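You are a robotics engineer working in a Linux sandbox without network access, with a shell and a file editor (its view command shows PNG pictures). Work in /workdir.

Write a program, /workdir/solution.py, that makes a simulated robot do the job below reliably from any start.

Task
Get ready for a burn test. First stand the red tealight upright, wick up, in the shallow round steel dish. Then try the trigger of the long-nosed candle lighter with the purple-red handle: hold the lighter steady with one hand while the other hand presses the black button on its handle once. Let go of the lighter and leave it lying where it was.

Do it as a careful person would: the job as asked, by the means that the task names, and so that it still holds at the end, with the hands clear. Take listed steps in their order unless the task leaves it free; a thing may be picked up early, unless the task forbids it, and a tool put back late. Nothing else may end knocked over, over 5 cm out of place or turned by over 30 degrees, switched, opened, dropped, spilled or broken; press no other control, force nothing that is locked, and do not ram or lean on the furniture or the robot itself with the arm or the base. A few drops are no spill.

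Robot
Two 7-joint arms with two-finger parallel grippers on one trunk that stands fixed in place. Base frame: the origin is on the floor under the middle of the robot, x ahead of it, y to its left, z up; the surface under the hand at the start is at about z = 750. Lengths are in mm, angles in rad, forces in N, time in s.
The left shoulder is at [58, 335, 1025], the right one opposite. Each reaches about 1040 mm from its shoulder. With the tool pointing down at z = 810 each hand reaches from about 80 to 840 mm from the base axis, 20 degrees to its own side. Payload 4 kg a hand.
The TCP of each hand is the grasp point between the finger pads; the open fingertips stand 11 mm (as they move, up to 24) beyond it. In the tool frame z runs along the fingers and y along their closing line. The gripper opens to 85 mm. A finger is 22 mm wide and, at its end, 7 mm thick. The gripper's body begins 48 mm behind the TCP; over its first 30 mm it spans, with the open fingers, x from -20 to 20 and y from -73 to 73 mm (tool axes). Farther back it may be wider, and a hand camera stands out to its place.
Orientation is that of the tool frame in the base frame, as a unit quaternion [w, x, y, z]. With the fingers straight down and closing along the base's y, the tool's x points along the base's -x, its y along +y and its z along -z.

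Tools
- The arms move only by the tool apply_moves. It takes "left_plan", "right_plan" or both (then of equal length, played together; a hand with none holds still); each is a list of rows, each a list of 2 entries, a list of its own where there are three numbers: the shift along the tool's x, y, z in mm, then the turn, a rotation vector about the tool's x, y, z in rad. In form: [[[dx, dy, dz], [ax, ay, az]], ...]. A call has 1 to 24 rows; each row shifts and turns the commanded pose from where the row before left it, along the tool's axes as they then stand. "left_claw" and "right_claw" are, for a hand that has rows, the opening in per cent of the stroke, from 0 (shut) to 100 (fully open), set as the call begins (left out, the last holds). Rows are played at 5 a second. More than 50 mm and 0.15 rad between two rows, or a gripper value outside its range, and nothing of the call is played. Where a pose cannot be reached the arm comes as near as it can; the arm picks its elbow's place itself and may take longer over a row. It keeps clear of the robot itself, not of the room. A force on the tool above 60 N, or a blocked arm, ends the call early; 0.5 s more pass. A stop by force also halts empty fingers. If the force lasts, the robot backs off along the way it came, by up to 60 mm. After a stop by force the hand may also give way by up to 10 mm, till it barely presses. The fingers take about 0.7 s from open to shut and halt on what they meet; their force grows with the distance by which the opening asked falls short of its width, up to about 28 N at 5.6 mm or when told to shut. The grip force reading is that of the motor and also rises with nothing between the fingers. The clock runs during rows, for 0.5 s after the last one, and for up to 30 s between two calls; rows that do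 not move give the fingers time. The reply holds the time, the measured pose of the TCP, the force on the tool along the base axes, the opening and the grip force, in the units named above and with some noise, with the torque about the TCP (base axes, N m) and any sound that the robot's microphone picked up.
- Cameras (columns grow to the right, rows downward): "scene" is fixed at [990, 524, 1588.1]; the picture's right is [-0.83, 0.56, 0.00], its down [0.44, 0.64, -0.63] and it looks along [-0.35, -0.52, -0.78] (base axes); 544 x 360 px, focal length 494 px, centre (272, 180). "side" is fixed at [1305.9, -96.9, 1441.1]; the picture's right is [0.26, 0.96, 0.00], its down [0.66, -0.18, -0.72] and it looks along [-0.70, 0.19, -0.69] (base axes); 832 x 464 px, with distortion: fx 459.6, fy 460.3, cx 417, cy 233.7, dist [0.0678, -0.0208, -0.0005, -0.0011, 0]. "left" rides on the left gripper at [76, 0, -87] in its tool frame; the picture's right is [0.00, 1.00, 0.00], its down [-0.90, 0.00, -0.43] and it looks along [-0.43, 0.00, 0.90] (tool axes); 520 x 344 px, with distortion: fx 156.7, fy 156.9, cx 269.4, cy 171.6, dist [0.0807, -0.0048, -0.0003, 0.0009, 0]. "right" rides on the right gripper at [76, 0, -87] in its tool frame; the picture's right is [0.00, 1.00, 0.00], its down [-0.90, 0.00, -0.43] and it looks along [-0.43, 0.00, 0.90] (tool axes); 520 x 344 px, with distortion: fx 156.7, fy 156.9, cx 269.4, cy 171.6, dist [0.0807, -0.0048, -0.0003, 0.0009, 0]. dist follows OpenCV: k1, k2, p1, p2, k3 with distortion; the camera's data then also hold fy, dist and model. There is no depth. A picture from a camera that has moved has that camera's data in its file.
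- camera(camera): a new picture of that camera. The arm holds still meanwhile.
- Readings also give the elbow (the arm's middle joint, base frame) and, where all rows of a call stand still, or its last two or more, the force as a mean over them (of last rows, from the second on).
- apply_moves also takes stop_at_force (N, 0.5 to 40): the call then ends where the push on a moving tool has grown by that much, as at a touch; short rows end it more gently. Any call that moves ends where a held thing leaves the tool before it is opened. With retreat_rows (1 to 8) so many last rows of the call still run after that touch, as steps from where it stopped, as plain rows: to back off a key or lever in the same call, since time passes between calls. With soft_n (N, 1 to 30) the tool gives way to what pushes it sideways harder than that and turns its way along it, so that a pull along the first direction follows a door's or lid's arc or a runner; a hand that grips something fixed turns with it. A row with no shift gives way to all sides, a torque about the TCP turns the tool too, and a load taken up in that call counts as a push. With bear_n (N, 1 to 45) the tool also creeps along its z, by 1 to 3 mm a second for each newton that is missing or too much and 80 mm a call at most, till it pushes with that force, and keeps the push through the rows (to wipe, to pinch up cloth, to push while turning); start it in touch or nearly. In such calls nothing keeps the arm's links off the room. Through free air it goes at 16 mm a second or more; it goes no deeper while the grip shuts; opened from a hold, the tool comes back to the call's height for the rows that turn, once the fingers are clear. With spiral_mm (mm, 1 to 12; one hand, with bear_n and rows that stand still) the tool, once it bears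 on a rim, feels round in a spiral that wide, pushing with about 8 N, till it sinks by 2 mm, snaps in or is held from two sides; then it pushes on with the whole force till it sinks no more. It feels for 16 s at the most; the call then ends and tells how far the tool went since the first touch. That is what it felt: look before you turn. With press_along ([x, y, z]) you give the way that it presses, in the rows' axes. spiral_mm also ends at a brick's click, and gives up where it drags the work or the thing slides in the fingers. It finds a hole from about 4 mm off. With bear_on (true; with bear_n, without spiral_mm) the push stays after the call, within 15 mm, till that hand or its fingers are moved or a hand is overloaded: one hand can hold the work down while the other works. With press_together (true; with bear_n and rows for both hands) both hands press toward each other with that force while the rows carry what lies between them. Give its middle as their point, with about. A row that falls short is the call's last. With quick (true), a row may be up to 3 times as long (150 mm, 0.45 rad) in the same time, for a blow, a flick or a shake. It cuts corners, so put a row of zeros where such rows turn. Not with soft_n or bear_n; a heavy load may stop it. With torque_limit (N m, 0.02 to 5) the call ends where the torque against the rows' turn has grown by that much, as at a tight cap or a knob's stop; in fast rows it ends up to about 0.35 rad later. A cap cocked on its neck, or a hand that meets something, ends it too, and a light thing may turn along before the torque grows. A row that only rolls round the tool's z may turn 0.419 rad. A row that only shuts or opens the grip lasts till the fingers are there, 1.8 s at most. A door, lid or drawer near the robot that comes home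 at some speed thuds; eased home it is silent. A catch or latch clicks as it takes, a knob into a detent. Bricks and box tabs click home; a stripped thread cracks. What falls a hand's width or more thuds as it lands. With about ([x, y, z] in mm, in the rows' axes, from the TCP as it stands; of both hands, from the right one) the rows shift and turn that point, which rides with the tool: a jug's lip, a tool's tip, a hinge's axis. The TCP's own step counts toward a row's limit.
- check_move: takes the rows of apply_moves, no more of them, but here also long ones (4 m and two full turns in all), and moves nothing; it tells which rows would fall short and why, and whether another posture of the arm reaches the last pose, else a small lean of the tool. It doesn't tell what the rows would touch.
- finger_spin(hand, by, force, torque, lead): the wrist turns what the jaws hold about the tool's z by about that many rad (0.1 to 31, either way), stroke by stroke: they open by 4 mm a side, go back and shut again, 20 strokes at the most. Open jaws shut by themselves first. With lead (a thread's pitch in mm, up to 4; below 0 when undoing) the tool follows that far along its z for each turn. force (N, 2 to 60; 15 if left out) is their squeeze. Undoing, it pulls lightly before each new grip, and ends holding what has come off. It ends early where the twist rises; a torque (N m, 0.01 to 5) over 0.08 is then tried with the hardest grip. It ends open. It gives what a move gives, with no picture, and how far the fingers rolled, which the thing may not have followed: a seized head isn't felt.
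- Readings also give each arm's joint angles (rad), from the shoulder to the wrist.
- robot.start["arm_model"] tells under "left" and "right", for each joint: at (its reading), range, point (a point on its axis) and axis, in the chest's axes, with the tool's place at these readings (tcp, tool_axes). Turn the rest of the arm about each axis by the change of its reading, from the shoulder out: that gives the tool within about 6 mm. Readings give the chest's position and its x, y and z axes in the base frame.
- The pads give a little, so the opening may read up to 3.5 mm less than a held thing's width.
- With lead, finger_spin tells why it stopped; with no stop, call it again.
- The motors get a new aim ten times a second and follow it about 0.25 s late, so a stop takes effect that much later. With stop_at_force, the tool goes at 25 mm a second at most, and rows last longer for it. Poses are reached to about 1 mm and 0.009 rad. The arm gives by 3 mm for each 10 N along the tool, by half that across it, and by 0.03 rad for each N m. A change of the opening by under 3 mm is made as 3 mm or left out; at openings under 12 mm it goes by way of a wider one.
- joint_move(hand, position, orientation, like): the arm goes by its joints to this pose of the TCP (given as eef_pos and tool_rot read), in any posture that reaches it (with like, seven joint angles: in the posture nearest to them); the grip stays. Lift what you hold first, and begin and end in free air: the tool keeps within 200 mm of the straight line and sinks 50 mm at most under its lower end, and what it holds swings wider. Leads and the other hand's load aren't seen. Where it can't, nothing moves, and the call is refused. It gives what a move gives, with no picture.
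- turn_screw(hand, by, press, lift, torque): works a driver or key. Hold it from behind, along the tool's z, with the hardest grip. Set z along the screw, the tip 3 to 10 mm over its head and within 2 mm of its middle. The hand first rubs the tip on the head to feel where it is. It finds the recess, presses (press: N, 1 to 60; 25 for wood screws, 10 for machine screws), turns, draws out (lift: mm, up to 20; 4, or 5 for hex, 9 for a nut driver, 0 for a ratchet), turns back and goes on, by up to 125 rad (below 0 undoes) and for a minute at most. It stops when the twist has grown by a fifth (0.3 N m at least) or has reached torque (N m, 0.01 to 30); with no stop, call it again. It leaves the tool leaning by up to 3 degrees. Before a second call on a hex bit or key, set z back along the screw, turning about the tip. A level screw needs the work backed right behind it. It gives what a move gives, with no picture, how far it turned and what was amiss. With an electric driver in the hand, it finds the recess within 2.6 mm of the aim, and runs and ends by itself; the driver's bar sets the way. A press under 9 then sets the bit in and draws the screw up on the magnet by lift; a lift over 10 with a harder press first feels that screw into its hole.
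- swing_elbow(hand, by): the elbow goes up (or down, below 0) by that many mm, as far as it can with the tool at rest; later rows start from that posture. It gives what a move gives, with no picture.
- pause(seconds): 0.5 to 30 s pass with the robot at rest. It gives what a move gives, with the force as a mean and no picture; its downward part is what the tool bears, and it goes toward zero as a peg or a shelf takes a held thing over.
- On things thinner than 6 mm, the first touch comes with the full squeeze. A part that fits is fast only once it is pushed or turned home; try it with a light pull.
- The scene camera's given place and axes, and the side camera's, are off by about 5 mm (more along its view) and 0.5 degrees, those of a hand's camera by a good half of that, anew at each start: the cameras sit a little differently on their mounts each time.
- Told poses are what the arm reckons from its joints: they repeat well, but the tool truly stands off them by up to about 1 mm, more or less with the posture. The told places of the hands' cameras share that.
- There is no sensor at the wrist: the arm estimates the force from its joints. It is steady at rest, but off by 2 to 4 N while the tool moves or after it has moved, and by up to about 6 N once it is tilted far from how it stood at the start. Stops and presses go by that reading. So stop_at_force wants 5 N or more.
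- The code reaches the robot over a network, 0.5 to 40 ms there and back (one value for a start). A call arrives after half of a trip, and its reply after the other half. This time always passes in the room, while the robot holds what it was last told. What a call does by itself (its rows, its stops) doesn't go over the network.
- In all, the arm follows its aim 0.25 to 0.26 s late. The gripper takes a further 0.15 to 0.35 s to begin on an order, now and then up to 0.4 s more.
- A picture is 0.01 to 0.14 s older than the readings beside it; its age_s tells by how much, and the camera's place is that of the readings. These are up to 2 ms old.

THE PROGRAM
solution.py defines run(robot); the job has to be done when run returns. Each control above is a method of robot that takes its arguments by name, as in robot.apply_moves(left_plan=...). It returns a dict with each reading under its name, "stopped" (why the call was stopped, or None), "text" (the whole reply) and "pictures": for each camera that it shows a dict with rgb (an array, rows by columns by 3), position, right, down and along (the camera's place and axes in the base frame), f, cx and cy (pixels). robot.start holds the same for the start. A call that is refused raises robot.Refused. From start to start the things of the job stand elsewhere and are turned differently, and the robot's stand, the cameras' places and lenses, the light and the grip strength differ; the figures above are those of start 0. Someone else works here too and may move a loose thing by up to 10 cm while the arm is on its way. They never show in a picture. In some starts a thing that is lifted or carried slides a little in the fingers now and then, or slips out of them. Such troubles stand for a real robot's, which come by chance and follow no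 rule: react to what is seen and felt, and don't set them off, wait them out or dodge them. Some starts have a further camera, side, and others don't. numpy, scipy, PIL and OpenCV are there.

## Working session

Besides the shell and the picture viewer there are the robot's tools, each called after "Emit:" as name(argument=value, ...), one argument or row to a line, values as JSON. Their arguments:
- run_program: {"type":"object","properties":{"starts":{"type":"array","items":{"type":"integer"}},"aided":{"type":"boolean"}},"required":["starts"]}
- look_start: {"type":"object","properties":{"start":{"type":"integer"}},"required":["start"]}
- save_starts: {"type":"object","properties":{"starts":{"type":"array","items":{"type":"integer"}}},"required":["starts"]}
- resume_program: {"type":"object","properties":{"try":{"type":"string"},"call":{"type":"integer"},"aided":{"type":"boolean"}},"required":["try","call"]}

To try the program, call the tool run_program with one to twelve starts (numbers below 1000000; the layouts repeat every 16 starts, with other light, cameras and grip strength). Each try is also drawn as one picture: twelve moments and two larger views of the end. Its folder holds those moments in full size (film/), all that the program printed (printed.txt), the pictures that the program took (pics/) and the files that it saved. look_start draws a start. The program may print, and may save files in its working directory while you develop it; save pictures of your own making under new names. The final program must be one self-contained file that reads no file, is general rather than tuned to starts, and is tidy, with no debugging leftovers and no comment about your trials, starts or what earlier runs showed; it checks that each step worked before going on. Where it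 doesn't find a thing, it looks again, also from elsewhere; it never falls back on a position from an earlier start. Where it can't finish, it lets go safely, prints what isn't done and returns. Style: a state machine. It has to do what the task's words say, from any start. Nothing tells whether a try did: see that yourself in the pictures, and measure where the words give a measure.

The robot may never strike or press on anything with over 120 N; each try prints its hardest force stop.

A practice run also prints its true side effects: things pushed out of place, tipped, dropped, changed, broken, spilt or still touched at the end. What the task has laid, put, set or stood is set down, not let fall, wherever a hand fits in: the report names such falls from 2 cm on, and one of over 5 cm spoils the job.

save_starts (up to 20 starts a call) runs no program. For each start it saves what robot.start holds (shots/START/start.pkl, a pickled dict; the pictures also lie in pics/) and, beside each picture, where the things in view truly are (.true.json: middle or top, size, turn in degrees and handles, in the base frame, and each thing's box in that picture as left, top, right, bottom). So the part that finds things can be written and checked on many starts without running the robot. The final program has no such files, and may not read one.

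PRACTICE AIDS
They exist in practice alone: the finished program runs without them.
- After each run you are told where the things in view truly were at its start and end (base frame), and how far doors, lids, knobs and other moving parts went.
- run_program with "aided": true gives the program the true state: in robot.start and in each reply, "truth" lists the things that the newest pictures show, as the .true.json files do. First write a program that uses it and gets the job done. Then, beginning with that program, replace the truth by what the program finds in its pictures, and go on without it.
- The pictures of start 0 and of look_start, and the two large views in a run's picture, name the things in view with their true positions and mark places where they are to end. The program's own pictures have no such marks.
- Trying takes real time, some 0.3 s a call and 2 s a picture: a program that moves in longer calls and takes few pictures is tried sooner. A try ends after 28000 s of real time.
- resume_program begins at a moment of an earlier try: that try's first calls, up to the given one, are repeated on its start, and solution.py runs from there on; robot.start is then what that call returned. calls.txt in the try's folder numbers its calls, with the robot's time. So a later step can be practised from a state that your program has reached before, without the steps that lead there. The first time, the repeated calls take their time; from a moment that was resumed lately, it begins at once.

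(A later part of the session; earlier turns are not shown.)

```bash
cd /workdir && ls -la . src runs | head -100 && cat src/1_base.py
```

```text
.:
total 111908
drwxr-xr-x  8 agent agent      4096 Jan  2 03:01 .
drwxr-xr-x 22 root  root       4096 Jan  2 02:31 ..
-rw-r--r--  1 agent agent      2349 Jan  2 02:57 cal1.py
-rw-r--r--  1 agent agent      1803 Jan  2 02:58 cal2.py
-rw-r--r--  1 agent agent      2300 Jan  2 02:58 cal3.py
-rw-r--r--  1 agent agent      1802 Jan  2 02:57 calP.pkl
-rw-r--r--  1 agent agent 114496342 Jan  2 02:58 edges.pkl
-rw-r--r--  1 agent agent      1854 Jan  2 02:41 exp1.py
-rw-r--r--  1 agent agent      2489 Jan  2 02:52 exp2.py
-rw-r--r--  1 agent agent       548 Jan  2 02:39 geo.py
-rw-r--r--  1 agent agent      2495 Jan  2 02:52 kin.py
-rw-r--r--  1 agent agent      1485 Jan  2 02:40 lib0.py
-rw-r--r--  1 agent agent       624 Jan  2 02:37 mont.py
drwxr-xr-x  2 agent agent      4096 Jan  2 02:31 pics
drwxr-xr-x 14 agent agent      4096 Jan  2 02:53 runs
-rw-r--r--  1 agent agent      3300 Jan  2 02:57 see0.py
drwxr-xr-x 22 agent agent      4096 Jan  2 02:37 shots
-rw-r--r--  1 agent agent      4984 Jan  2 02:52 solution.py
drwxr-xr-x  2 agent agent      4096 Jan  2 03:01 src
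drwxr-xr-x  3 agent agent      4096 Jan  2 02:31 start0
-rw-r--r--  1 agent agent       700 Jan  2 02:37 summ.py
-rw-r--r--  1 agent agent      1336 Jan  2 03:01 t_see.py
drwxr-xr-x  2 agent agent      4096 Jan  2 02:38 v

runs:
total 56
drwxr-xr-x 14 agent agent 4096 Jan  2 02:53 .
drwxr-xr-x  8 agent agent 4096 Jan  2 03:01 ..
drwxr-xr-x  4 agent agent 4096 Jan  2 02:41 002_start12
drwxr-xr-x  4 agent agent 4096 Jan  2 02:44 003_start12
drwxr-xr-x  4 agent agent 4096 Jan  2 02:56 004_start0
drwxr-xr-x  4 agent agent 4096 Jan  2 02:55 004_start1
drwxr-xr-x  4 agent agent 4096 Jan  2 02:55 004_start13
drwxr-xr-x  4 agent agent 4096 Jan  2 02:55 004_start2
drwxr-xr-x  4 agent agent 4096 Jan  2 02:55 004_start3
drwxr-xr-x  4 agent agent 4096 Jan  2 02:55 004_start4
drwxr-xr-x  4 agent agent 4096 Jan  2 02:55 004_start5
drwxr-xr-x  4 agent agent 4096 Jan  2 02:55 004_start7
drwxr-xr-x  4 agent agent 4096 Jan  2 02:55 004_start8
drwxr-xr-x  4 agent agent 4096 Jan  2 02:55 004_start9

src:
total 36
drwxr-xr-x 2 agent agent  4096 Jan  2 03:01 .
drwxr-xr-x 8 agent agent  4096 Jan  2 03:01 ..
-rw-r--r-- 1 agent agent 11015 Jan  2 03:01 1_base.py
-rw-r--r-- 1 agent agent 14393 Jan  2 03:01 2_see.py
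"""Stand the red tealight in the steel dish, then try the candle lighter's trigger once.

The program is a state machine (class Job). Below it lie three layers: the geometry of the
arms and hands, the finding of things in pictures, and the choice of hand poses.
Lengths are in mm, angles in rad and forces in N; places are in the base frame.
"""
import itertools
from collections import Counter, namedtuple

import cv2
import numpy as np
from scipy import ndimage
from scipy.optimize import least_squares
from scipy.spatial.transform import Rotation

HANDS = ("left", "right")
OTHER = {"left": "right", "right": "left"}
UP = np.array([0.0, 0.0, 1.0])

TABLE = 750.0                                   # height of the work top
AREA = ((440.0, -560.0), (1140.0, 560.0))       # the part of it that is searched
WALL = 545.0                                    # the arms stay to the right of this y

TEALIGHT_RADIUS, TEALIGHT_FACE = 19.0, 14.0     # the face is the red wax, above the foot
DISH_RADIUS, DISH_RIM, DISH_FLOOR = 55.5, 14.0, 4.0
BUTT, FRONT, NOSE = -86.0, 24.0, 119.0          # along the lighter, from its button
HANDLE_WIDTH, HANDLE_HEIGHT = 25.0, 26.0
BUTTON_RADIUS, BUTTON_TOP = 6.0, 32.0

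STROKE = 85.0
TEALIGHT_GAP, HANDLE_GAP = 58.0, 48.0           # openings with which the fingers approach
TIP_CLEARANCE = 3.0                             # of gripping fingertips over the thing's foot


# ---------------------------------------------------------------- geometry

def unit(vector):
    vector = np.asarray(vector, float)
    return vector / np.linalg.norm(vector, axis=-1, keepdims=True)


def distance(a, b):
    """Distance in plan."""
    return float(np.hypot(a[0] - b[0], a[1] - b[1]))


def turn(vector):
    return Rotation.from_rotvec(vector).as_matrix()


def turn_between(a, b):
    """The rotation vector, in the axes of a, that turns a into b."""
    return Rotation.from_matrix(a.T @ b).as_rotvec()


def heading(angle):
    return np.array([np.cos(angle), np.sin(angle), 0.0])


def bearing(vector):
    return float(np.arctan2(vector[1], vector[0]))


def wrapped(angle):
    return (angle + np.pi) % (2 * np.pi) - np.pi


def lattice(*axes):
    return np.stack(np.meshgrid(*axes, indexing="ij"), -1)


def ring(radius, height, count=16):
    angles = np.arange(count) * 2 * np.pi / count
    return np.c_[radius * np.cos(angles), radius * np.sin(angles), np.full(count, height)]


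def off_segment(points, a, b):
    """Distance of points from the segment a-b."""
    along = np.clip((points - a) @ (b - a) / max((b - a) @ (b - a), 1e-9), 0, 1)
    return np.linalg.norm(points - a - along[..., None] * (b - a), axis=-1)


def stance(azimuth, lean, roll=0.0):
    """Tool axes with the fingers tipped from straight down toward an azimuth.

    Without roll the fingers close level and the hand's camera is on the upper side.
    """
    return turn(UP * azimuth) @ turn([0, np.pi - lean, 0]) @ turn(UP * (roll + np.pi))


class Pose(namedtuple("Pose", "pos rot")):
    def shifted(self, by):
        return Pose(self.pos + by, self.rot)

    def withdrawn(self, up, back=0.0):
        """Raised, and drawn back along the fingers."""
        return self.shifted(UP * up - self.rot[:, 2] * back)

    def place(self, local):
        return self.pos + local @ self.rot.T

    def local(self, points):
        return (points - self.pos) @ self.rot

    def toward(self, goal, share):
        swing = turn(turn_between(self.rot, goal.rot) * share)
        return Pose(self.pos + (goal.pos - self.pos) * share, self.rot @ swing)

    def line_to(self, goal, step):
        """Poses on the straight way to the goal, each within one row of the one before."""
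        angle = np.linalg.norm(turn_between(self.rot, goal.rot))
        count = int(np.ceil(max(np.linalg.norm(goal.pos - self.pos) / step, angle / 0.14, 1)))
        return [self.toward(goal, (k + 1) / count) for k in range(count)]


class Lighter(namedtuple("Lighter", "foot yaw")):
    """foot is the point of the table under the button; yaw points along the nose."""

    def at(self, along, height=0.0):
        return self.foot + heading(self.yaw) * along + UP * height

    def offset_from(self, other):
        return max(distance(self.at(end), other.at(end)) for end in (BUTT, FRONT))


def tip_reach(opening):
    """How far the fingertips stand beyond the TCP; they swing forward as they shut."""
    return float(np.sqrt(57.0 ** 2 - (opening / 2 - 6.5) ** 2) - 33.1)


def fingertips_at(point, azimuth, lean, roll, opening):
    """The pose that has the fingertips' lowest edge level with the point and their end over it."""
    half = 11.0 if abs(np.cos(roll)) > 0.5 else 7.0
    edge = point - heading(azimuth) * half * max(0.0, 1 - lean / 0.7)
    from_tcp = stance(azimuth, lean) @ [-half, 0, tip_reach(opening)]
    return Pose(edge - from_tcp, stance(azimuth, lean, roll))


class Shape:
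    """The hand at one opening, as boxes in the tool frame."""

    def __init__(self, opening):
        gap, tip = opening / 2, tip_reach(opening)
        wide = max(66.0, gap + 33)
        finger = [((-11, gap, tip - 38), (11, gap + 7.5, tip)),
                  ((-8, gap, tip - 38), (8, gap + 14, tip - 8)),
                  ((-14, gap - 8, tip - 56), (14, gap + 33, tip - 38)),
                  ((-20, gap - 20, tip - 72), (20, (gap + wide) / 2 + 19, tip - 56))]
        mirrored = [((lo[0], -hi[1], lo[2]), (hi[0], -lo[1], hi[2])) for lo, hi in finger]
        body = [((-20, -wide, -92), (20, wide, -48)),
                ((-58, -20, -122), (-20, 20, -68)),
                ((35, -15, -120), (102, 15, -80)),
                ((30, -48, -170), (92, 48, -132))]
        self.boxes = np.array(finger + mirrored + body, float)
        self.parts = [self.edges(lo, hi) for lo, hi in self.boxes]
        self.points = np.vstack(self.parts)

    @staticmethod
    def edges(lo, hi):
        points = lattice(*[np.linspace(a, b, int((b - a) / 16) + 2) for a, b in zip(lo, hi)])
        return points[(np.isclose(points, lo) | np.isclose(points, hi)).sum(-1) >= 2]


class Body:
    """A hand and its arm at one place: the hand's boxes and a chain of balls."""

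    def __init__(self, pose, shape, joints):
        self.pose, self.shape = pose, shape
        self.points = pose.place(shape.points)
        shoulder, elbow, wrist = joints[1], joints[3], joints[5]
        self.balls = np.vstack([np.linspace(pose.place(np.array([0, 0, -112.0])), wrist, 9),
                                np.linspace(wrist, elbow, 8), np.linspace(elbow, shoulder, 8)])
        self.radii = np.r_[42.0, 44.0, [48.0] * 5, 55.0, 66.0, [66.0] * 16]

    def gap_to(self, points, radii=0.0):
        """Least distance from this body to balls; below zero where they overlap."""
        local = self.pose.local(points)[:, None]
        beyond = np.maximum(self.shape.boxes[:, 0] - local, local - self.shape.boxes[:, 1])
        boxes = np.linalg.norm(np.maximum(beyond, 0), axis=2) + np.minimum(beyond.max(2), 0)
        balls = np.linalg.norm(points[:, None] - self.balls, axis=2) - self.radii
        return float((np.minimum(boxes.min(1), balls.min(1)) - radii).min())

    def clearance(self, other, enough=-np.inf):
        """Least distance to another body; the search ends once it is under `enough`."""
        least = np.inf
        for body, points, radii in ((self, other.balls, other.radii), (other, self.balls, self.radii),
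                                    (self, other.points, 0.0), (other, self.points, 0.0)):
            least = min(least, body.gap_to(points, radii))
            if least < enough:
                break
        return least

    def leftmost(self):
        return max(self.points[:, 1].max(), (self.balls[:, 1] + self.radii).max())


class Arm:
    """Kinematics of one arm, for many postures at a time."""

    EASY = np.array([0.0, 0.9, -0.2, 1.2, 0.0, 1.0, 0.0])

    def __init__(self, hand, start):
        model = start["arm_model"][hand]
        chest = np.array(start["chest axes"])
        self.at, self.limits = np.array(model["at"]), np.array(model["range"])
        self.axes = unit(np.array(model["axis"]) @ chest)
        self.points = np.array(model["point"] + [model["tcp"]]) @ chest + start["chest position"]
        self.tool = Rotation.from_matrix((np.array(model["tool_axes"]) @ chest).T).as_matrix()
        self.shoulder = self.points[1]

    def forward(self, angles):
        """The joints' points with the TCP last, the joints' axes, and the tool's axes."""
        angles = np.atleast_2d(angles)
        rot = np.tile(np.eye(3), (len(angles), 1, 1))
        points, axes = [np.tile(self.points[0], (len(angles), 1))], []
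        for j in range(7):
            axes.append(rot @ self.axes[j])
            rot = rot @ turn(np.outer(angles[:, j] - self.at[j], self.axes[j]))
            points.append(points[-1] + rot @ (self.points[j + 1] - self.points[j]))
        return np.stack(points, 1), np.stack(axes, 1), rot @ self.tool

    def inverse(self, poses):
        """Elbow-up postures for the poses: angles, joint points, and which are well in reach."""
        pos, rot = np.array([p.pos for p in poses]), np.array([p.rot for p in poses])
        angles = np.tile(self.EASY, (len(poses), 1))
        for _ in range(30):
            points, axes, tool = self.forward(angles)
            fingers = tool[:, None, :, 2]
            error = np.c_[(pos - points[:, 7]) / 300, np.cross(tool[:, :, 2], rot[:, :, 2]),
                          0.05 * (self.EASY[2] - angles[:, 2])]
            effect = np.concatenate([np.cross(axes, points[:, 7:] - points[:, :7]) / 300,
                                     axes - fingers * (axes * fingers).sum(2, keepdims=True),
                                     np.zeros((len(poses), 7, 1))], 2)
            effect[:, 2, 6] = 0.05
            step = np.linalg.solve(effect @ effect.transpose(0, 2, 1) + 1e-3 * np.eye(7),
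                                   effect @ error[:, :, None])[:, :, 0]
            angles += step * 0.3 / np.maximum(np.abs(step).max(1, keepdims=True), 0.3)
            angles = np.clip(angles, self.limits[:, 0] + 0.1, self.limits[:, 1] - 0.1)
        points, axes, tool = self.forward(angles)
        roll = np.arctan2((np.cross(tool[:, :, 0], rot[:, :, 0]) * axes[:, 6]).sum(1),
                          (tool[:, :, 0] * rot[:, :, 0]).sum(1))
        angles[:, 6] = wrapped(angles[:, 6] + roll)
        reached = ((np.linalg.norm(pos - points[:, 7], axis=1) < 1)
                   & ((tool[:, :, 2] * rot[:, :, 2]).sum(1) > 0.9999)
                   & (angles[:, 3] > 0.28) & (np.abs(angles[:, 6]) < self.limits[6, 1] - 0.3))
        return angles, points, reached

    def sweep(self, first, last, shape):
        """The bodies along the even turn of all joints from one posture to another."""
        count = int(np.abs(np.subtract(last, first)).sum() / 0.06) + 2
        points, _, tools = self.forward(np.linspace(first, last, count))
        return [Body(Pose(p[7], tool), shape, p) for p, tool in zip(points, tools)]
```

```bash
cd /workdir && cat src/2_see.py && cat t_see.py
```

```text
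# ---------------------------------------------------------------- seeing

# Edges of one side of the open gripper that the hand's own camera sees, in the tool frame.
GRIPPER_EDGES = np.array([
    [(-11, 42.6, -22), (-11, 42.6, 7)], [(-9, 42.6, 9), (9, 42.6, 9)],
    [(11, 43.5, 8.7), (11, 48.5, 8.7)], [(7, 55.7, -22), (7, 55.7, 0)],
    [(11, 0, -50.7), (11, 7, -49)], [(11, 7, -49), (11, 14, -49)],
    [(11, 15.5, -52), (11, 21, -55.5)], [(11, 23, -55.7), (11, 31, -45)],
    [(11, 53, -28.3), (11, 57, -33)], [(11, 66, -33.7), (11, 72, -34)],
    [(11, 75, -39), (11, 74, -50)]])

Sighting = namedtuple("Sighting", "what quality blur")      # blur: mm to a pixel at the thing


class View:
    """A picture with its camera's geometry and a mask of what the robot itself hides."""

    def __init__(self, picture, shift=0.0, bodies=()):
        self.origin = np.array(picture["position"]) + shift
        self.axes = np.array([picture["right"], picture["down"], picture["along"]])
        self.focal = np.array([picture["f"], picture.get("fy", picture["f"])])
        self.centre = np.array([picture["cx"], picture["cy"]]) - 0.5
        self.dist = np.array(picture.get("dist", np.zeros(5)), float)

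        rgb = picture["rgb"].astype(np.float32) / 255
        high, low = rgb.max(2), rgb.min(2)
        neutral = rgb[(high - low < 0.2 * high) & (high > 0.12) & (high < 0.95)]
        if len(neutral):
            rgb /= np.median(neutral / neutral[:, 1:2], axis=0)
        self.rgb = cv2.GaussianBlur(rgb, (0, 0), 0.6)
        self.light = np.log(self.rgb.mean(2) + 0.08)
        r, g, b = cv2.split(self.rgb)
        self.pink = (r - g - 1.5 * np.maximum(g - b, 0)) / (r + 0.15)
        r, g, b = cv2.split(cv2.GaussianBlur(rgb, (0, 0), 1.0))
        self.hue = 60 * (g - b) / np.maximum(r - np.minimum(g, b), 0.01)
        self.colourful = np.ptp(self.rgb, axis=2) / (self.rgb.max(2) + 0.1)
        self.free = self.unhidden(bodies)

    def unhidden(self, bodies):
        clouds = []
        corners = lattice(*[(-0.75, 0.75)] * 3).reshape(-1, 3)
        for body in bodies:
            parts, balls = body.shape.parts, list(zip(body.balls, body.radii))
            if np.linalg.norm(self.origin - body.pose.pos) < 150:
                parts, balls = parts[:-3], []
            clouds += [body.pose.place(part) for part in parts]
            clouds += [centre + corners * radius for centre, radius in balls]
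        mask = np.ones(self.light.shape, np.float32)
        for cloud in clouds:
            cloud = cloud[(cloud - self.origin) @ self.axes[2] > 10]
            if len(cloud) > 2:
                cv2.fillConvexPoly(mask, cv2.convexHull(self.project(cloud).astype(np.int32)), 0)
        return cv2.erode(mask, np.ones((5, 5)), borderValue=0)

    def project(self, points):
        local = (points - self.origin) @ self.axes.T
        flat = np.clip(local[..., :2] / np.maximum(local[..., 2:], 1e-3), -1.9, 1.9)
        x, y = flat[..., 0], flat[..., 1]
        k1, k2, p1, p2, k3 = self.dist
        r2 = x * x + y * y
        gain = 1 + r2 * (k1 + r2 * (k2 + r2 * k3))
        return np.stack([x * gain + 2 * p1 * x * y + p2 * (r2 + 2 * x * x),
                         y * gain + 2 * p2 * x * y + p1 * (r2 + 2 * y * y)], -1) * self.focal + self.centre

    def onto(self, pixels, height):
        """Where the pixels' rays meet a level plane."""
        flat = ((pixels - self.centre) / self.focal).reshape(-1, 1, 2)
        flat = cv2.undistortPointsIter(flat, np.eye(3), self.dist, None, None, (3, 20, 1e-6))[:, 0]
        rays = np.c_[flat, np.ones(len(flat))] @ self.axes
        return self.origin + rays * (height - self.origin[2]) / np.minimum(rays[:, 2:], -1e-3)

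    def read(self, image, pixels):
        return ndimage.map_coordinates(image, [pixels[..., 1], pixels[..., 0]], order=1)

    def sample(self, image, points):
        return self.read(image, self.project(points))

    def blur_at(self, point):
        return float(np.linalg.norm(point - self.origin) / self.focal[0])

    def outlines(self, lowest_hue, highest_hue):
        """The outline of each reddish patch of such a hue, as sub-pixel points."""
        mask = (self.pink > 0.11) & (self.hue > lowest_hue) & (self.hue < highest_hue)
        labels, _ = ndimage.label(ndimage.binary_closing(mask))
        for label, box in enumerate(ndimage.find_objects(labels), 1):
            box = tuple(slice(max(s.start - 4, 0), s.stop + 4) for s in box)
            patch = labels[box] == label
            if patch.sum() < 20:
                continue
            soft = self.pink[box] * ndimage.binary_dilation(patch, iterations=2)
            fine = cv2.resize(soft, None, fx=3, fy=3) > 0.5 * np.median(soft[patch])
            contours, _ = cv2.findContours(fine.astype(np.uint8), cv2.RETR_LIST, cv2.CHAIN_APPROX_NONE)
            if contours:
                points = (np.vstack(contours)[:, 0] - 1) / 3 + [box[1].start, box[0].start]
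                yield points[::len(points) // 200 + 1]


def in_area(point):
    return bool(np.all(point[:2] > AREA[0]) and np.all(point[:2] < AREA[1]))


def outside(pixels, cloud):
    """Signed distance of pixels from the convex outline of a projected solid."""
    hull = cloud[cv2.convexHull(cloud.astype(np.float32), returnPoints=False)[:, 0]]
    edge = np.roll(hull, -1, 0) - hull
    return ((pixels[:, None] - hull) * unit(np.c_[edge[:, 1], -edge[:, 0]] + 1e-9)).sum(2).max(1)


def mount_error(picture, pose):
    """How far a hand's camera sits from its told place, from how it sees the open gripper."""
    view = View(picture)
    edges = pose.place(np.vstack([GRIPPER_EDGES, GRIPPER_EDGES * [1, -1, 1]]))
    slope = np.dstack([cv2.Sobel(view.light, -1, 1, 0), cv2.Sobel(view.light, -1, 0, 1)]) / 8
    courses = unit(view.project(edges[:, 1]) - view.project(edges[:, 0]))
    contrasts = [np.tanh(np.abs(slope @ [y, -x]) / 0.08) for x, y in courses]
    best = np.zeros(3)
    for span, count in ((13, 27), (1.5, 13)):
        shifts = best + lattice(*[np.linspace(-span, span, count)] * 3).reshape(-1, 3)
        scores = np.mean([view.sample(contrast, np.linspace(a, b, 6) - shifts[:, None]).mean(1)
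                          for contrast, (a, b) in zip(contrasts, edges)], 0)
        best = shifts[scores.argmax()]
    return best @ pose.rot, float(scores.max())


def tealights_in(view, foot=TABLE):
    """Red discs that face up, as the face of a tealight that stands at that height does."""
    found = []
    for pixels in view.outlines(-9, 22):
        rim = view.onto(pixels, foot + TEALIGHT_FACE)[:, :2]
        middle = np.r_[rim.mean(0), foot]
        if not in_area(middle) or not 25 < np.ptp(rim, axis=0).max() < 55:
            continue
        blur = view.blur_at(middle)
        fit = least_squares(
            lambda p: np.r_[np.linalg.norm(rim - p[:2], axis=1) - p[2], p[2] - TEALIGHT_RADIUS],
            [*middle[:2], TEALIGHT_RADIUS], loss="cauchy", f_scale=0.6 * blur)
        spokes = (rim - fit.x[:2])[np.abs(fit.fun[:-1]) < max(1.5, 0.8 * blur)]
        sectors = np.floor(np.arctan2(spokes[:, 1], spokes[:, 0]) * 8 / np.pi)
        quality = len(set(sectors)) / 16
        if quality > 0.5 and abs(fit.x[2] - TEALIGHT_RADIUS) < 2 + 0.7 * blur:
            found.append(Sighting(np.r_[fit.x[:2], foot], quality, blur))
    return found


def rounded_box(low, high, radius):
    steps = [s for s in itertools.product((-1, 0, 1), repeat=3) if any(s)]
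    return np.array([np.where(np.greater(corner, 0), np.subtract(high, radius), np.add(low, radius))
                     + radius * unit(step)
                     for corner in itertools.product((-1, 1), repeat=3)
                     for step in steps if min(np.multiply(step, corner)) >= 0])


HANDLE = rounded_box((BUTT, -13, 0), (FRONT, 13, HANDLE_HEIGHT), 6)
BUTTON = np.vstack([ring(BUTTON_RADIUS, HANDLE_HEIGHT), ring(BUTTON_RADIUS, BUTTON_TOP)])


def fit_lighter(view, pixels, guess):
    """Fit the outline of the handle, less that of its button, to purple outline points."""
    def misfit(p):
        pose = Pose(np.r_[p[:2], TABLE], turn(UP * p[2] / 100))
        return np.maximum(outside(pixels, view.project(pose.place(HANDLE))),
                          -outside(pixels, view.project(pose.place(BUTTON))))

    values = np.r_[guess.foot[:2], guess.yaw * 100]
    for softness in (2.0, 0.6):
        fit = least_squares(misfit, values, loss="cauchy", f_scale=softness, max_nfev=25)
        values = fit.x
    lighter = Lighter(np.r_[values[:2], TABLE], wrapped(values[2] / 100))
    return Sighting(lighter, float(np.mean(np.abs(fit.fun) < 1.2)), view.blur_at(lighter.foot))


def lighters_in(view):
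    """Purple handles that are seen whole, each with the gap that its black button leaves."""
    found = []
    for pixels in view.outlines(-55, -3):
        plan = view.onto(pixels, TABLE + 0.6 * HANDLE_HEIGHT)[:, :2]
        centre, sides, angle = cv2.minAreaRect(plan.astype(np.float32))
        middle = np.r_[centre, TABLE]
        if not (in_area(middle) and 85 < max(sides) < 170 and 14 < min(sides) < 70):
            continue
        axis = np.radians(angle) + (np.pi / 2 if sides[1] > sides[0] else 0)
        fits = [fit_lighter(view, pixels, Lighter(middle - heading(yaw) * (BUTT + FRONT) / 2, yaw))
                for yaw in (axis, axis + np.pi)]
        spots = np.array([fit.what.at(0, BUTTON_TOP - 2) for fit in fits])
        purple = view.sample(view.pink * np.exp(view.light), spots)
        best = fits[purple.argmin()]
        if best.quality > 0.6 and purple.min() < 0.6 * purple.max() and view.sample(view.free, spots).min() > 0.5:
            found.append(best)
    return found


def lighter_near(view, guess):
    """Refine a known place of the lighter, of which the hands may hide a part."""
    pixels = np.vstack([np.empty((0, 2)), *view.outlines(-55, -3)])
    handle = view.project(Pose(guess.foot, turn(UP * guess.yaw)).place(HANDLE))
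    pixels = pixels[(outside(pixels, handle) < 12) & (view.read(view.free, pixels) > 0.5)]
    if len(pixels) < 40:
        return None
    fit = fit_lighter(view, pixels, guess)
    spots = np.array([fit.what.at(0, BUTTON_TOP - 2), fit.what.at(12, HANDLE_HEIGHT), fit.what.at(-12, HANDLE_HEIGHT)])
    purple = view.sample(view.pink, spots)
    return fit if fit.quality > 0.6 and purple[0] < 0.4 * purple[1:].max() else None


def dish_in(view, around=None):
    """The best grey disc of the dish's size with a sharp rim, anywhere or around a point."""
    low, high = np.array(AREA) if around is None else (around[:2] - 200, around[:2] + 200)
    cell = 3.0 if around is None else 2.0
    plan = lattice(np.arange(low[0], high[0], cell), np.arange(low[1], high[1], cell), [TABLE + DISH_RIM])[:, :, 0]
    pixels = view.project(plan)
    free = (view.read(view.free, pixels) > 0.99).astype(np.float32)
    slope = np.dstack(np.gradient(cv2.GaussianBlur(view.read(view.light, pixels), (0, 0), 1.0))) / cell
    steep = np.linalg.norm(slope, axis=2)
    slope /= steep[..., None] + 1e-6
    strength = np.tanh(steep / 0.03) * free

    # An edge counts for the rim as far as it faces the middle: cos of twice the angle between.
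    reach = int(DISH_RADIUS / cell) + 4
    spokes = lattice(*[np.arange(-reach, reach + 1) * cell] * 2)
    radius, twice = np.linalg.norm(spokes, axis=2), 2 * np.arctan2(spokes[..., 1], spokes[..., 0])
    rim, floor = np.exp(-0.5 * ((radius - DISH_RADIUS) / 2) ** 2), radius < DISH_RADIUS - 6

    def gather(image, kernel, total):
        return cv2.filter2D(image.astype(np.float32), -1, (kernel / total).astype(np.float32),
                            borderType=cv2.BORDER_CONSTANT)

    facing = (gather(strength * (slope[..., 0] ** 2 - slope[..., 1] ** 2), rim * np.cos(twice), rim.sum())
              + gather(strength * 2 * slope[..., 0] * slope[..., 1], rim * np.sin(twice), rim.sum()))
    coloured = (view.read(view.colourful, pixels) > 0.2) & (view.read(view.pink, pixels) < 0.05)
    scores = (facing / np.maximum(gather(free, rim, rim.sum()), 0.7)
              - gather(coloured * free, floor, floor.sum()))
    best = np.unravel_index(scores.argmax(), scores.shape)
    middle = np.r_[plan[best][:2], TABLE + DISH_FLOOR]
    return [Sighting(middle, float(scores[best]), view.blur_at(middle))] if scores[best] > 0.4 else []


class Relief:
    """Heights over the table. Space is taken where no view sees bare table through it."""

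    CELL, LEVELS = 5.0, np.arange(5.0, 80.0, 10.0)

    def __init__(self, views):
        self.plan = lattice(*[np.arange(a, b, self.CELL) for a, b in zip(*AREA)], [TABLE])[:, :, 0]
        space = self.plan + UP * self.LEVELS[:, None, None, None]
        taken, empty = np.zeros(space.shape[:3], bool), np.zeros(space.shape[:3], bool)
        for view in views:
            pixels = view.project(self.plan)
            seen = view.read(view.free, pixels) > 0.99
            light = view.read(view.light, pixels)
            usual = cv2.medianBlur(np.uint8(np.clip(light + 2.8, 0, 3) * 85), 25) / 85 - 2.8
            things = seen & ((view.read(view.colourful, pixels) > 0.22) | (np.abs(light - usual) > 0.45))
            things = ndimage.binary_opening(things, np.ones((3, 3)))
            things = ndimage.binary_erosion(ndimage.binary_dilation(things, iterations=4), iterations=2)
            behind = view.origin + (space - view.origin) * (view.origin[2] - TABLE) / (view.origin[2] - space[..., 2:])
            taken |= self.lookup(things, behind)
            empty |= self.lookup(seen & ~things, behind)
        self.height = 10.0 * np.cumprod(taken & ~empty, axis=0).sum(0)

    def lookup(self, grid, points):
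        cells = np.round((points[..., :2] - AREA[0]) / self.CELL).astype(int)
        inside = np.all((cells >= 0) & (cells < grid.shape), axis=-1)
        cells = np.where(inside[..., None], cells, 0)
        return grid[cells[..., 0], cells[..., 1]] * inside

    def paint(self, a, b, radius, height):
        """Give a known thing, all within the radius of the segment a-b, its true height."""
        self.height[off_segment(self.plan[..., :2], a[:2], b[:2]) < radius] = height

    def intrusion(self, points, margin=0.0):
        """How deep the points reach into what stands on the table, with a margin over it."""
        height = self.lookup(self.height, points)
        return float(np.max((TABLE + height + margin - points[..., 2]) * (height > 0), initial=0.0))
import pickle,json,sys,time
exec(open('src/1_base.py').read()+open('src/2_see.py').read())
def quatR(q): return Rotation.from_quat([q[1],q[2],q[3],q[0]]).as_matrix()
def bodies(s,arms):
    return [Body(Pose(np.array(s[h+'_eef_pos']),quatR(s[h+'_tool_rot'])),Shape(s[h+'_opening']),arms[h].forward(s[h+'_joint angles'])[0][0]) for h in HANDS]
def truth(i):
    T={}
    for c in('scene','side','left','right'):
        try: T.update({t['name']:t for t in json.load(open(f'shots/{i}/pics/000_{c}.true.json'))['things']})
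        except FileNotFoundError: pass
    return T
def report(v,T,around=None):
    o=''
    for f in tealights_in(v): o+=' T(%.1f q%.2f)'%(distance(f.what,T['tealight']['centre']),f.quality)
    for f in lighters_in(v): o+=' L(%.1f %.0f q%.2f)'%(distance(f.what.foot,T['lighter button']['centre']),np.degrees(wrapped(f.what.yaw-np.radians(T['candle lighter']['yaw']))),f.quality)
    for f in dish_in(v,around): o+=' D(%.1f q%.2f)'%(distance(f.what,T['burn dish']['top']),f.quality)
    return o
if __name__=='__main__':
  for i in map(int,sys.argv[1:]):
    s=pickle.load(open(f'shots/{i}/start.pkl','rb'));T=truth(i)
    arms={h:Arm(h,s) for h in HANDS};B=bodies(s,arms);o=f'{i:2d}'
    for c in('scene','side'):
        if c in s['pictures']: o+=' |'+report(View(s['pictures'][c],0,B),T).ljust(48)
    print(o)
```

```bash
cd /workdir && cat exp2.py && cat kin.py && cat mont.py && ls runs/004_start0 runs/004_start0/pics && cat shots/0/pics/000_scene.true.json | head -c 3000
```

```text
def quatR(q): return Rotation.from_quat([q[1],q[2],q[3],q[0]]).as_matrix()
class B:
    def __init__(s,robot):
        s.r=robot; s.last=robot.start; s.arm={h:Arm(h,robot.start) for h in('left','right')}; s.log=[]
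    def meas(s,h): return np.array(s.last[h+'_eef_pos']),quatR(s.last[h+'_tool_rot'])
    def swing(s,h,p,R,claw=None):
        a=s.arm[h]; q1,ok=a.inverse(p,R)
        if not ok[0]: return False
        q0=np.array(s.last[h+'_joint angles'])
        P,_,Rs=a.forward(np.linspace(q0,q1[0],41)); P=P[:,7]
        n=int(np.ceil(max(np.linalg.norm(np.diff(P,axis=0),axis=1).max()*40/42,np.linalg.norm(rotvec(Rs[:-1].transpose(0,2,1)@Rs[1:]),axis=1).max()*40/0.135,1)))
        P,_,Rs=a.forward(np.linspace(q0,q1[0],n+1)); P=P[:,7]
        P[0],Rs[0]=s.meas(h);P[-1]=p;Rs[-1]=R
        rows=[[(Rs[k].T@(P[k+1]-P[k])).tolist(),rotvec(Rs[k].T@Rs[k+1]).tolist()] for k in range(n)]
        for i in range(0,n,24):
            kw={h+'_plan':rows[i:i+24]}
            if claw is not None: kw[h+'_claw']=claw
            s.last=s.r.apply_moves(**kw)
        pm,Rm=s.meas(h)
        print(h,n,'err',np.round(pm-p,1),np.round(np.linalg.norm(rotvec(Rm.T@R)),3),s.last['stopped'],np.round(q1[0],2),np.round(s.last[h+'_joint angles'],2),s.last[h+'_elbow'],s.last[h+'_contact_force'])
        return True
    def cam(s,h,tag):
        r=s.r.camera(camera=h); s.log.append((tag,h,s.meas(h),r['pictures'][h],s.last[h+'_opening']))
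def run(robot):
    b=B(robot)
    T={t['name']:t for t in robot.start['truth']}
    park={'left':(np.array([480,380,1020.]),stance(-0.3,0.6)),'right':(np.array([480,-380,1020.]),stance(0.3,0.6))}
    for h in park:
        b.swing(h,*park[h]); b.cam(h,'park')
    for c in ('scene','side'):
        r=robot.camera(camera=c); b.log.append(('fixed',c,None,r['pictures'][c],None))
    for h in park:
        sh=b.arm[h].shoulder
        for name,c in (('tea',T['tealight']['centre']),('lighter',T['lighter button']['centre']),('dish',T['burn dish']['top'])):
            c=np.array(c); az=np.arctan2(c[1]-sh[1],c[0]-sh[0])
            for roll in ((0,1.6,-1.6) if name!='dish' else (0,)):
                for lean in (0.1,0.3,0.5,0.7,0.9):
                    R=stance(az,lean,roll); p=c+UP*45-R@np.array([10,0,90.])
                    if np.linalg.norm(p-R[:,2]*310-sh)<700 and b.swing(h,p,R):
                        b.cam(h,name); break
        b.swing(h,*park[h])
    r=robot.camera(camera='scene')
    pickle.dump((T,b.log,r['truth']),open('exp2.pkl','wb'))
import numpy as np, cv2, pickle
from scipy.spatial.transform import Rotation
UP=np.array([0,0,1.])
def unit(v): 
    v=np.asarray(v,float); return v/np.linalg.norm(v,axis=-1,keepdims=True)
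def turn(v): return Rotation.from_rotvec(v).as_matrix()
def rotvec(m): return Rotation.from_matrix(m).as_rotvec()
def heading(a): return np.array([np.cos(a),np.sin(a),0.])
def stance(azimuth, lean, roll=0.0):
    return turn(UP*azimuth)@turn([0,np.pi-lean,0])@turn(UP*(roll+np.pi))
class Arm:
    EASY=np.array([0.0,0.9,-0.3,1.2,0.0,1.0,0.0])
    def __init__(self,name,start):
        m=start['arm_model'][name]; chest=np.array(start['chest position']); axes=np.array(start['chest axes'])
        self.at=np.array(m['at']); self.limits=np.array(m['range'])
        self.axes=unit(np.array(m['axis'])@axes)
        self.points=np.array(m['point']+[m['tcp']])@axes+chest
        self.tool=Rotation.from_matrix((np.array(m['tool_axes'])@axes).T).as_matrix()
        self.shoulder=self.points[1]
    def forward(self,q):
        q=np.atleast_2d(q); n=len(q)
        rot=np.tile(np.eye(3),(n,1,1)); points=[np.tile(self.points[0],(n,1))]; axes=[]
        for j in range(7):
            axes.append(rot@self.axes[j])
            rot=rot@turn(np.outer(q[:,j]-self.at[j],self.axes[j]))
            points.append(points[-1]+rot@(self.points[j+1]-self.points[j]))
        return np.stack(points,1),np.stack(axes,1),rot@self.tool
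    def inverse(self,pos,rot):
        pos=np.reshape(pos,(-1,3)); rot=np.reshape(rot,(-1,3,3))
        q=np.tile(self.EASY,(len(pos),1))
        for it in range(40):
            points,axes,now=self.forward(q)
            err=np.c_[(pos-points[:,7])/300,np.cross(now[:,:,2],rot[:,:,2]),0.05*(self.EASY[2]-q[:,2])]
            z=now[:,None,:,2]
            swing=axes-z*(axes*z).sum(2,keepdims=True)
            jac=np.concatenate([np.cross(axes,points[:,7:]-points[:,:7])/300,swing,np.zeros((len(q),7,1))],2)
            jac[:,2,6]=0.05
            step=np.linalg.solve(jac@jac.transpose(0,2,1)+1e-3*np.eye(7),jac@err[:,:,None])[:,:,0]
            q+=step*np.minimum(1,0.3/(np.abs(step).max(1,keepdims=True)+1e-9))
            q=np.clip(q,self.limits[:,0]+0.1,self.limits[:,1]-0.1)
        points,axes,now=self.forward(q)
        q[:,6]+=np.arctan2((np.cross(now[:,:,0],rot[:,:,0])*axes[:,6]).sum(1),(now[:,:,0]*rot[:,:,0]).sum(1))
        ok=(np.linalg.norm(pos-points[:,7],axis=1)<1)&((now[:,:,2]*rot[:,:,2]).sum(1)>0.9999)&(np.abs(q[:,6])<self.limits[6,1]-0.15)
        return q,ok
import pickle, sys
import numpy as np, cv2
from PIL import Image
cam=sys.argv[1]; out=sys.argv[2]; sts=[int(a) for a in sys.argv[3:]]
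ims=[]
for i in sts:
    s=pickle.load(open(f'shots/{i}/start.pkl','rb'))
    if cam in s['pictures']:
        im=s['pictures'][cam]['rgb'].copy()
        cv2.putText(im,str(i),(5,20),0,0.7,(255,255,0),2)
        ims.append(im)
H=max(i.shape[0] for i in ims);W=max(i.shape[1] for i in ims)
nc=3 if W<600 else 2
nr=(len(ims)+nc-1)//nc
M=np.zeros((nr*H,nc*W,3),np.uint8)
for k,im in enumerate(ims):
    M[k//nc*H:k//nc*H+im.shape[0],k%nc*W:k%nc*W+im.shape[1]]=im
Image.fromarray(M).save(out)
runs/004_start0:
calls.txt
exp2.pkl
film
film.png
pics
printed.txt
solution.py

runs/004_start0/pics:
000_left.json
000_left.png
000_right.json
000_right.png
000_scene.json
000_scene.png
000_side.json
000_side.png
003_left.json
003_left.png
006_right.json
006_right.png
007_scene.json
007_scene.png
008_side.json
008_side.png
010_left.json
010_left.png
012_left.json
012_left.png
015_left.json
015_left.png
017_left.json
017_left.png
020_left.json
020_left.png
023_left.json
023_left.png
025_left.json
025_left.png
029_right.json
029_right.png
032_right.json
032_right.png
035_right.json
035_right.png
037_right.json
037_right.png
040_right.json
040_right.png
043_right.json
043_right.png
045_right.json
045_right.png
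048_scene.json
048_scene.png
{"time_s": 0.0, "things": [{"name": "tealight", "centre": [642.0, 292.0, 757.0], "size": [38.0, 38.0, 15.0], "yaw": 74.0, "tilt": 0, "foot_top_z": [750.0, 765.0], "box": [351, 292, 373, 314]}, {"name": "burn dish", "top": [918.0, -72.0, 754.0], "size": [71.0, 71.0], "yaw": -161.0}, {"name": "candle lighter", "centre": [573.0, 142.0, 763.0], "size": [205.0, 24.0, 26.0], "yaw": 92.0, "tilt": 0, "foot_top_z": [750.0, 776.0], "box": [304, 189, 376, 264]}, {"name": "lighter button", "centre": [574.0, 125.0, 779.0], "handles": [[574.0, 125.0, 782.0]], "moves": "slides", "axis": [0.0, 0.0, -1.0], "now": -0.0, "shut_open": [0.0, 3.0], "box": [331, 212, 338, 219]}, {"name": "spent tealight cup", "centre": [780.0, 204.0, 757.0], "size": [38.0, 38.0, 15.0], "yaw": -90.0, "tilt": 0, "foot_top_z": [750.0, 765.0], "box": [260, 294, 281, 317]}, {"name": "steel test dish", "centre": [918.0, -72.0, 757.0], "size": [112.0, 109.0, 14.0], "yaw": -161.0, "tilt": 0, "foot_top_z": [750.0, 764.0], "box": [106, 210, 163, 258]}]}
```

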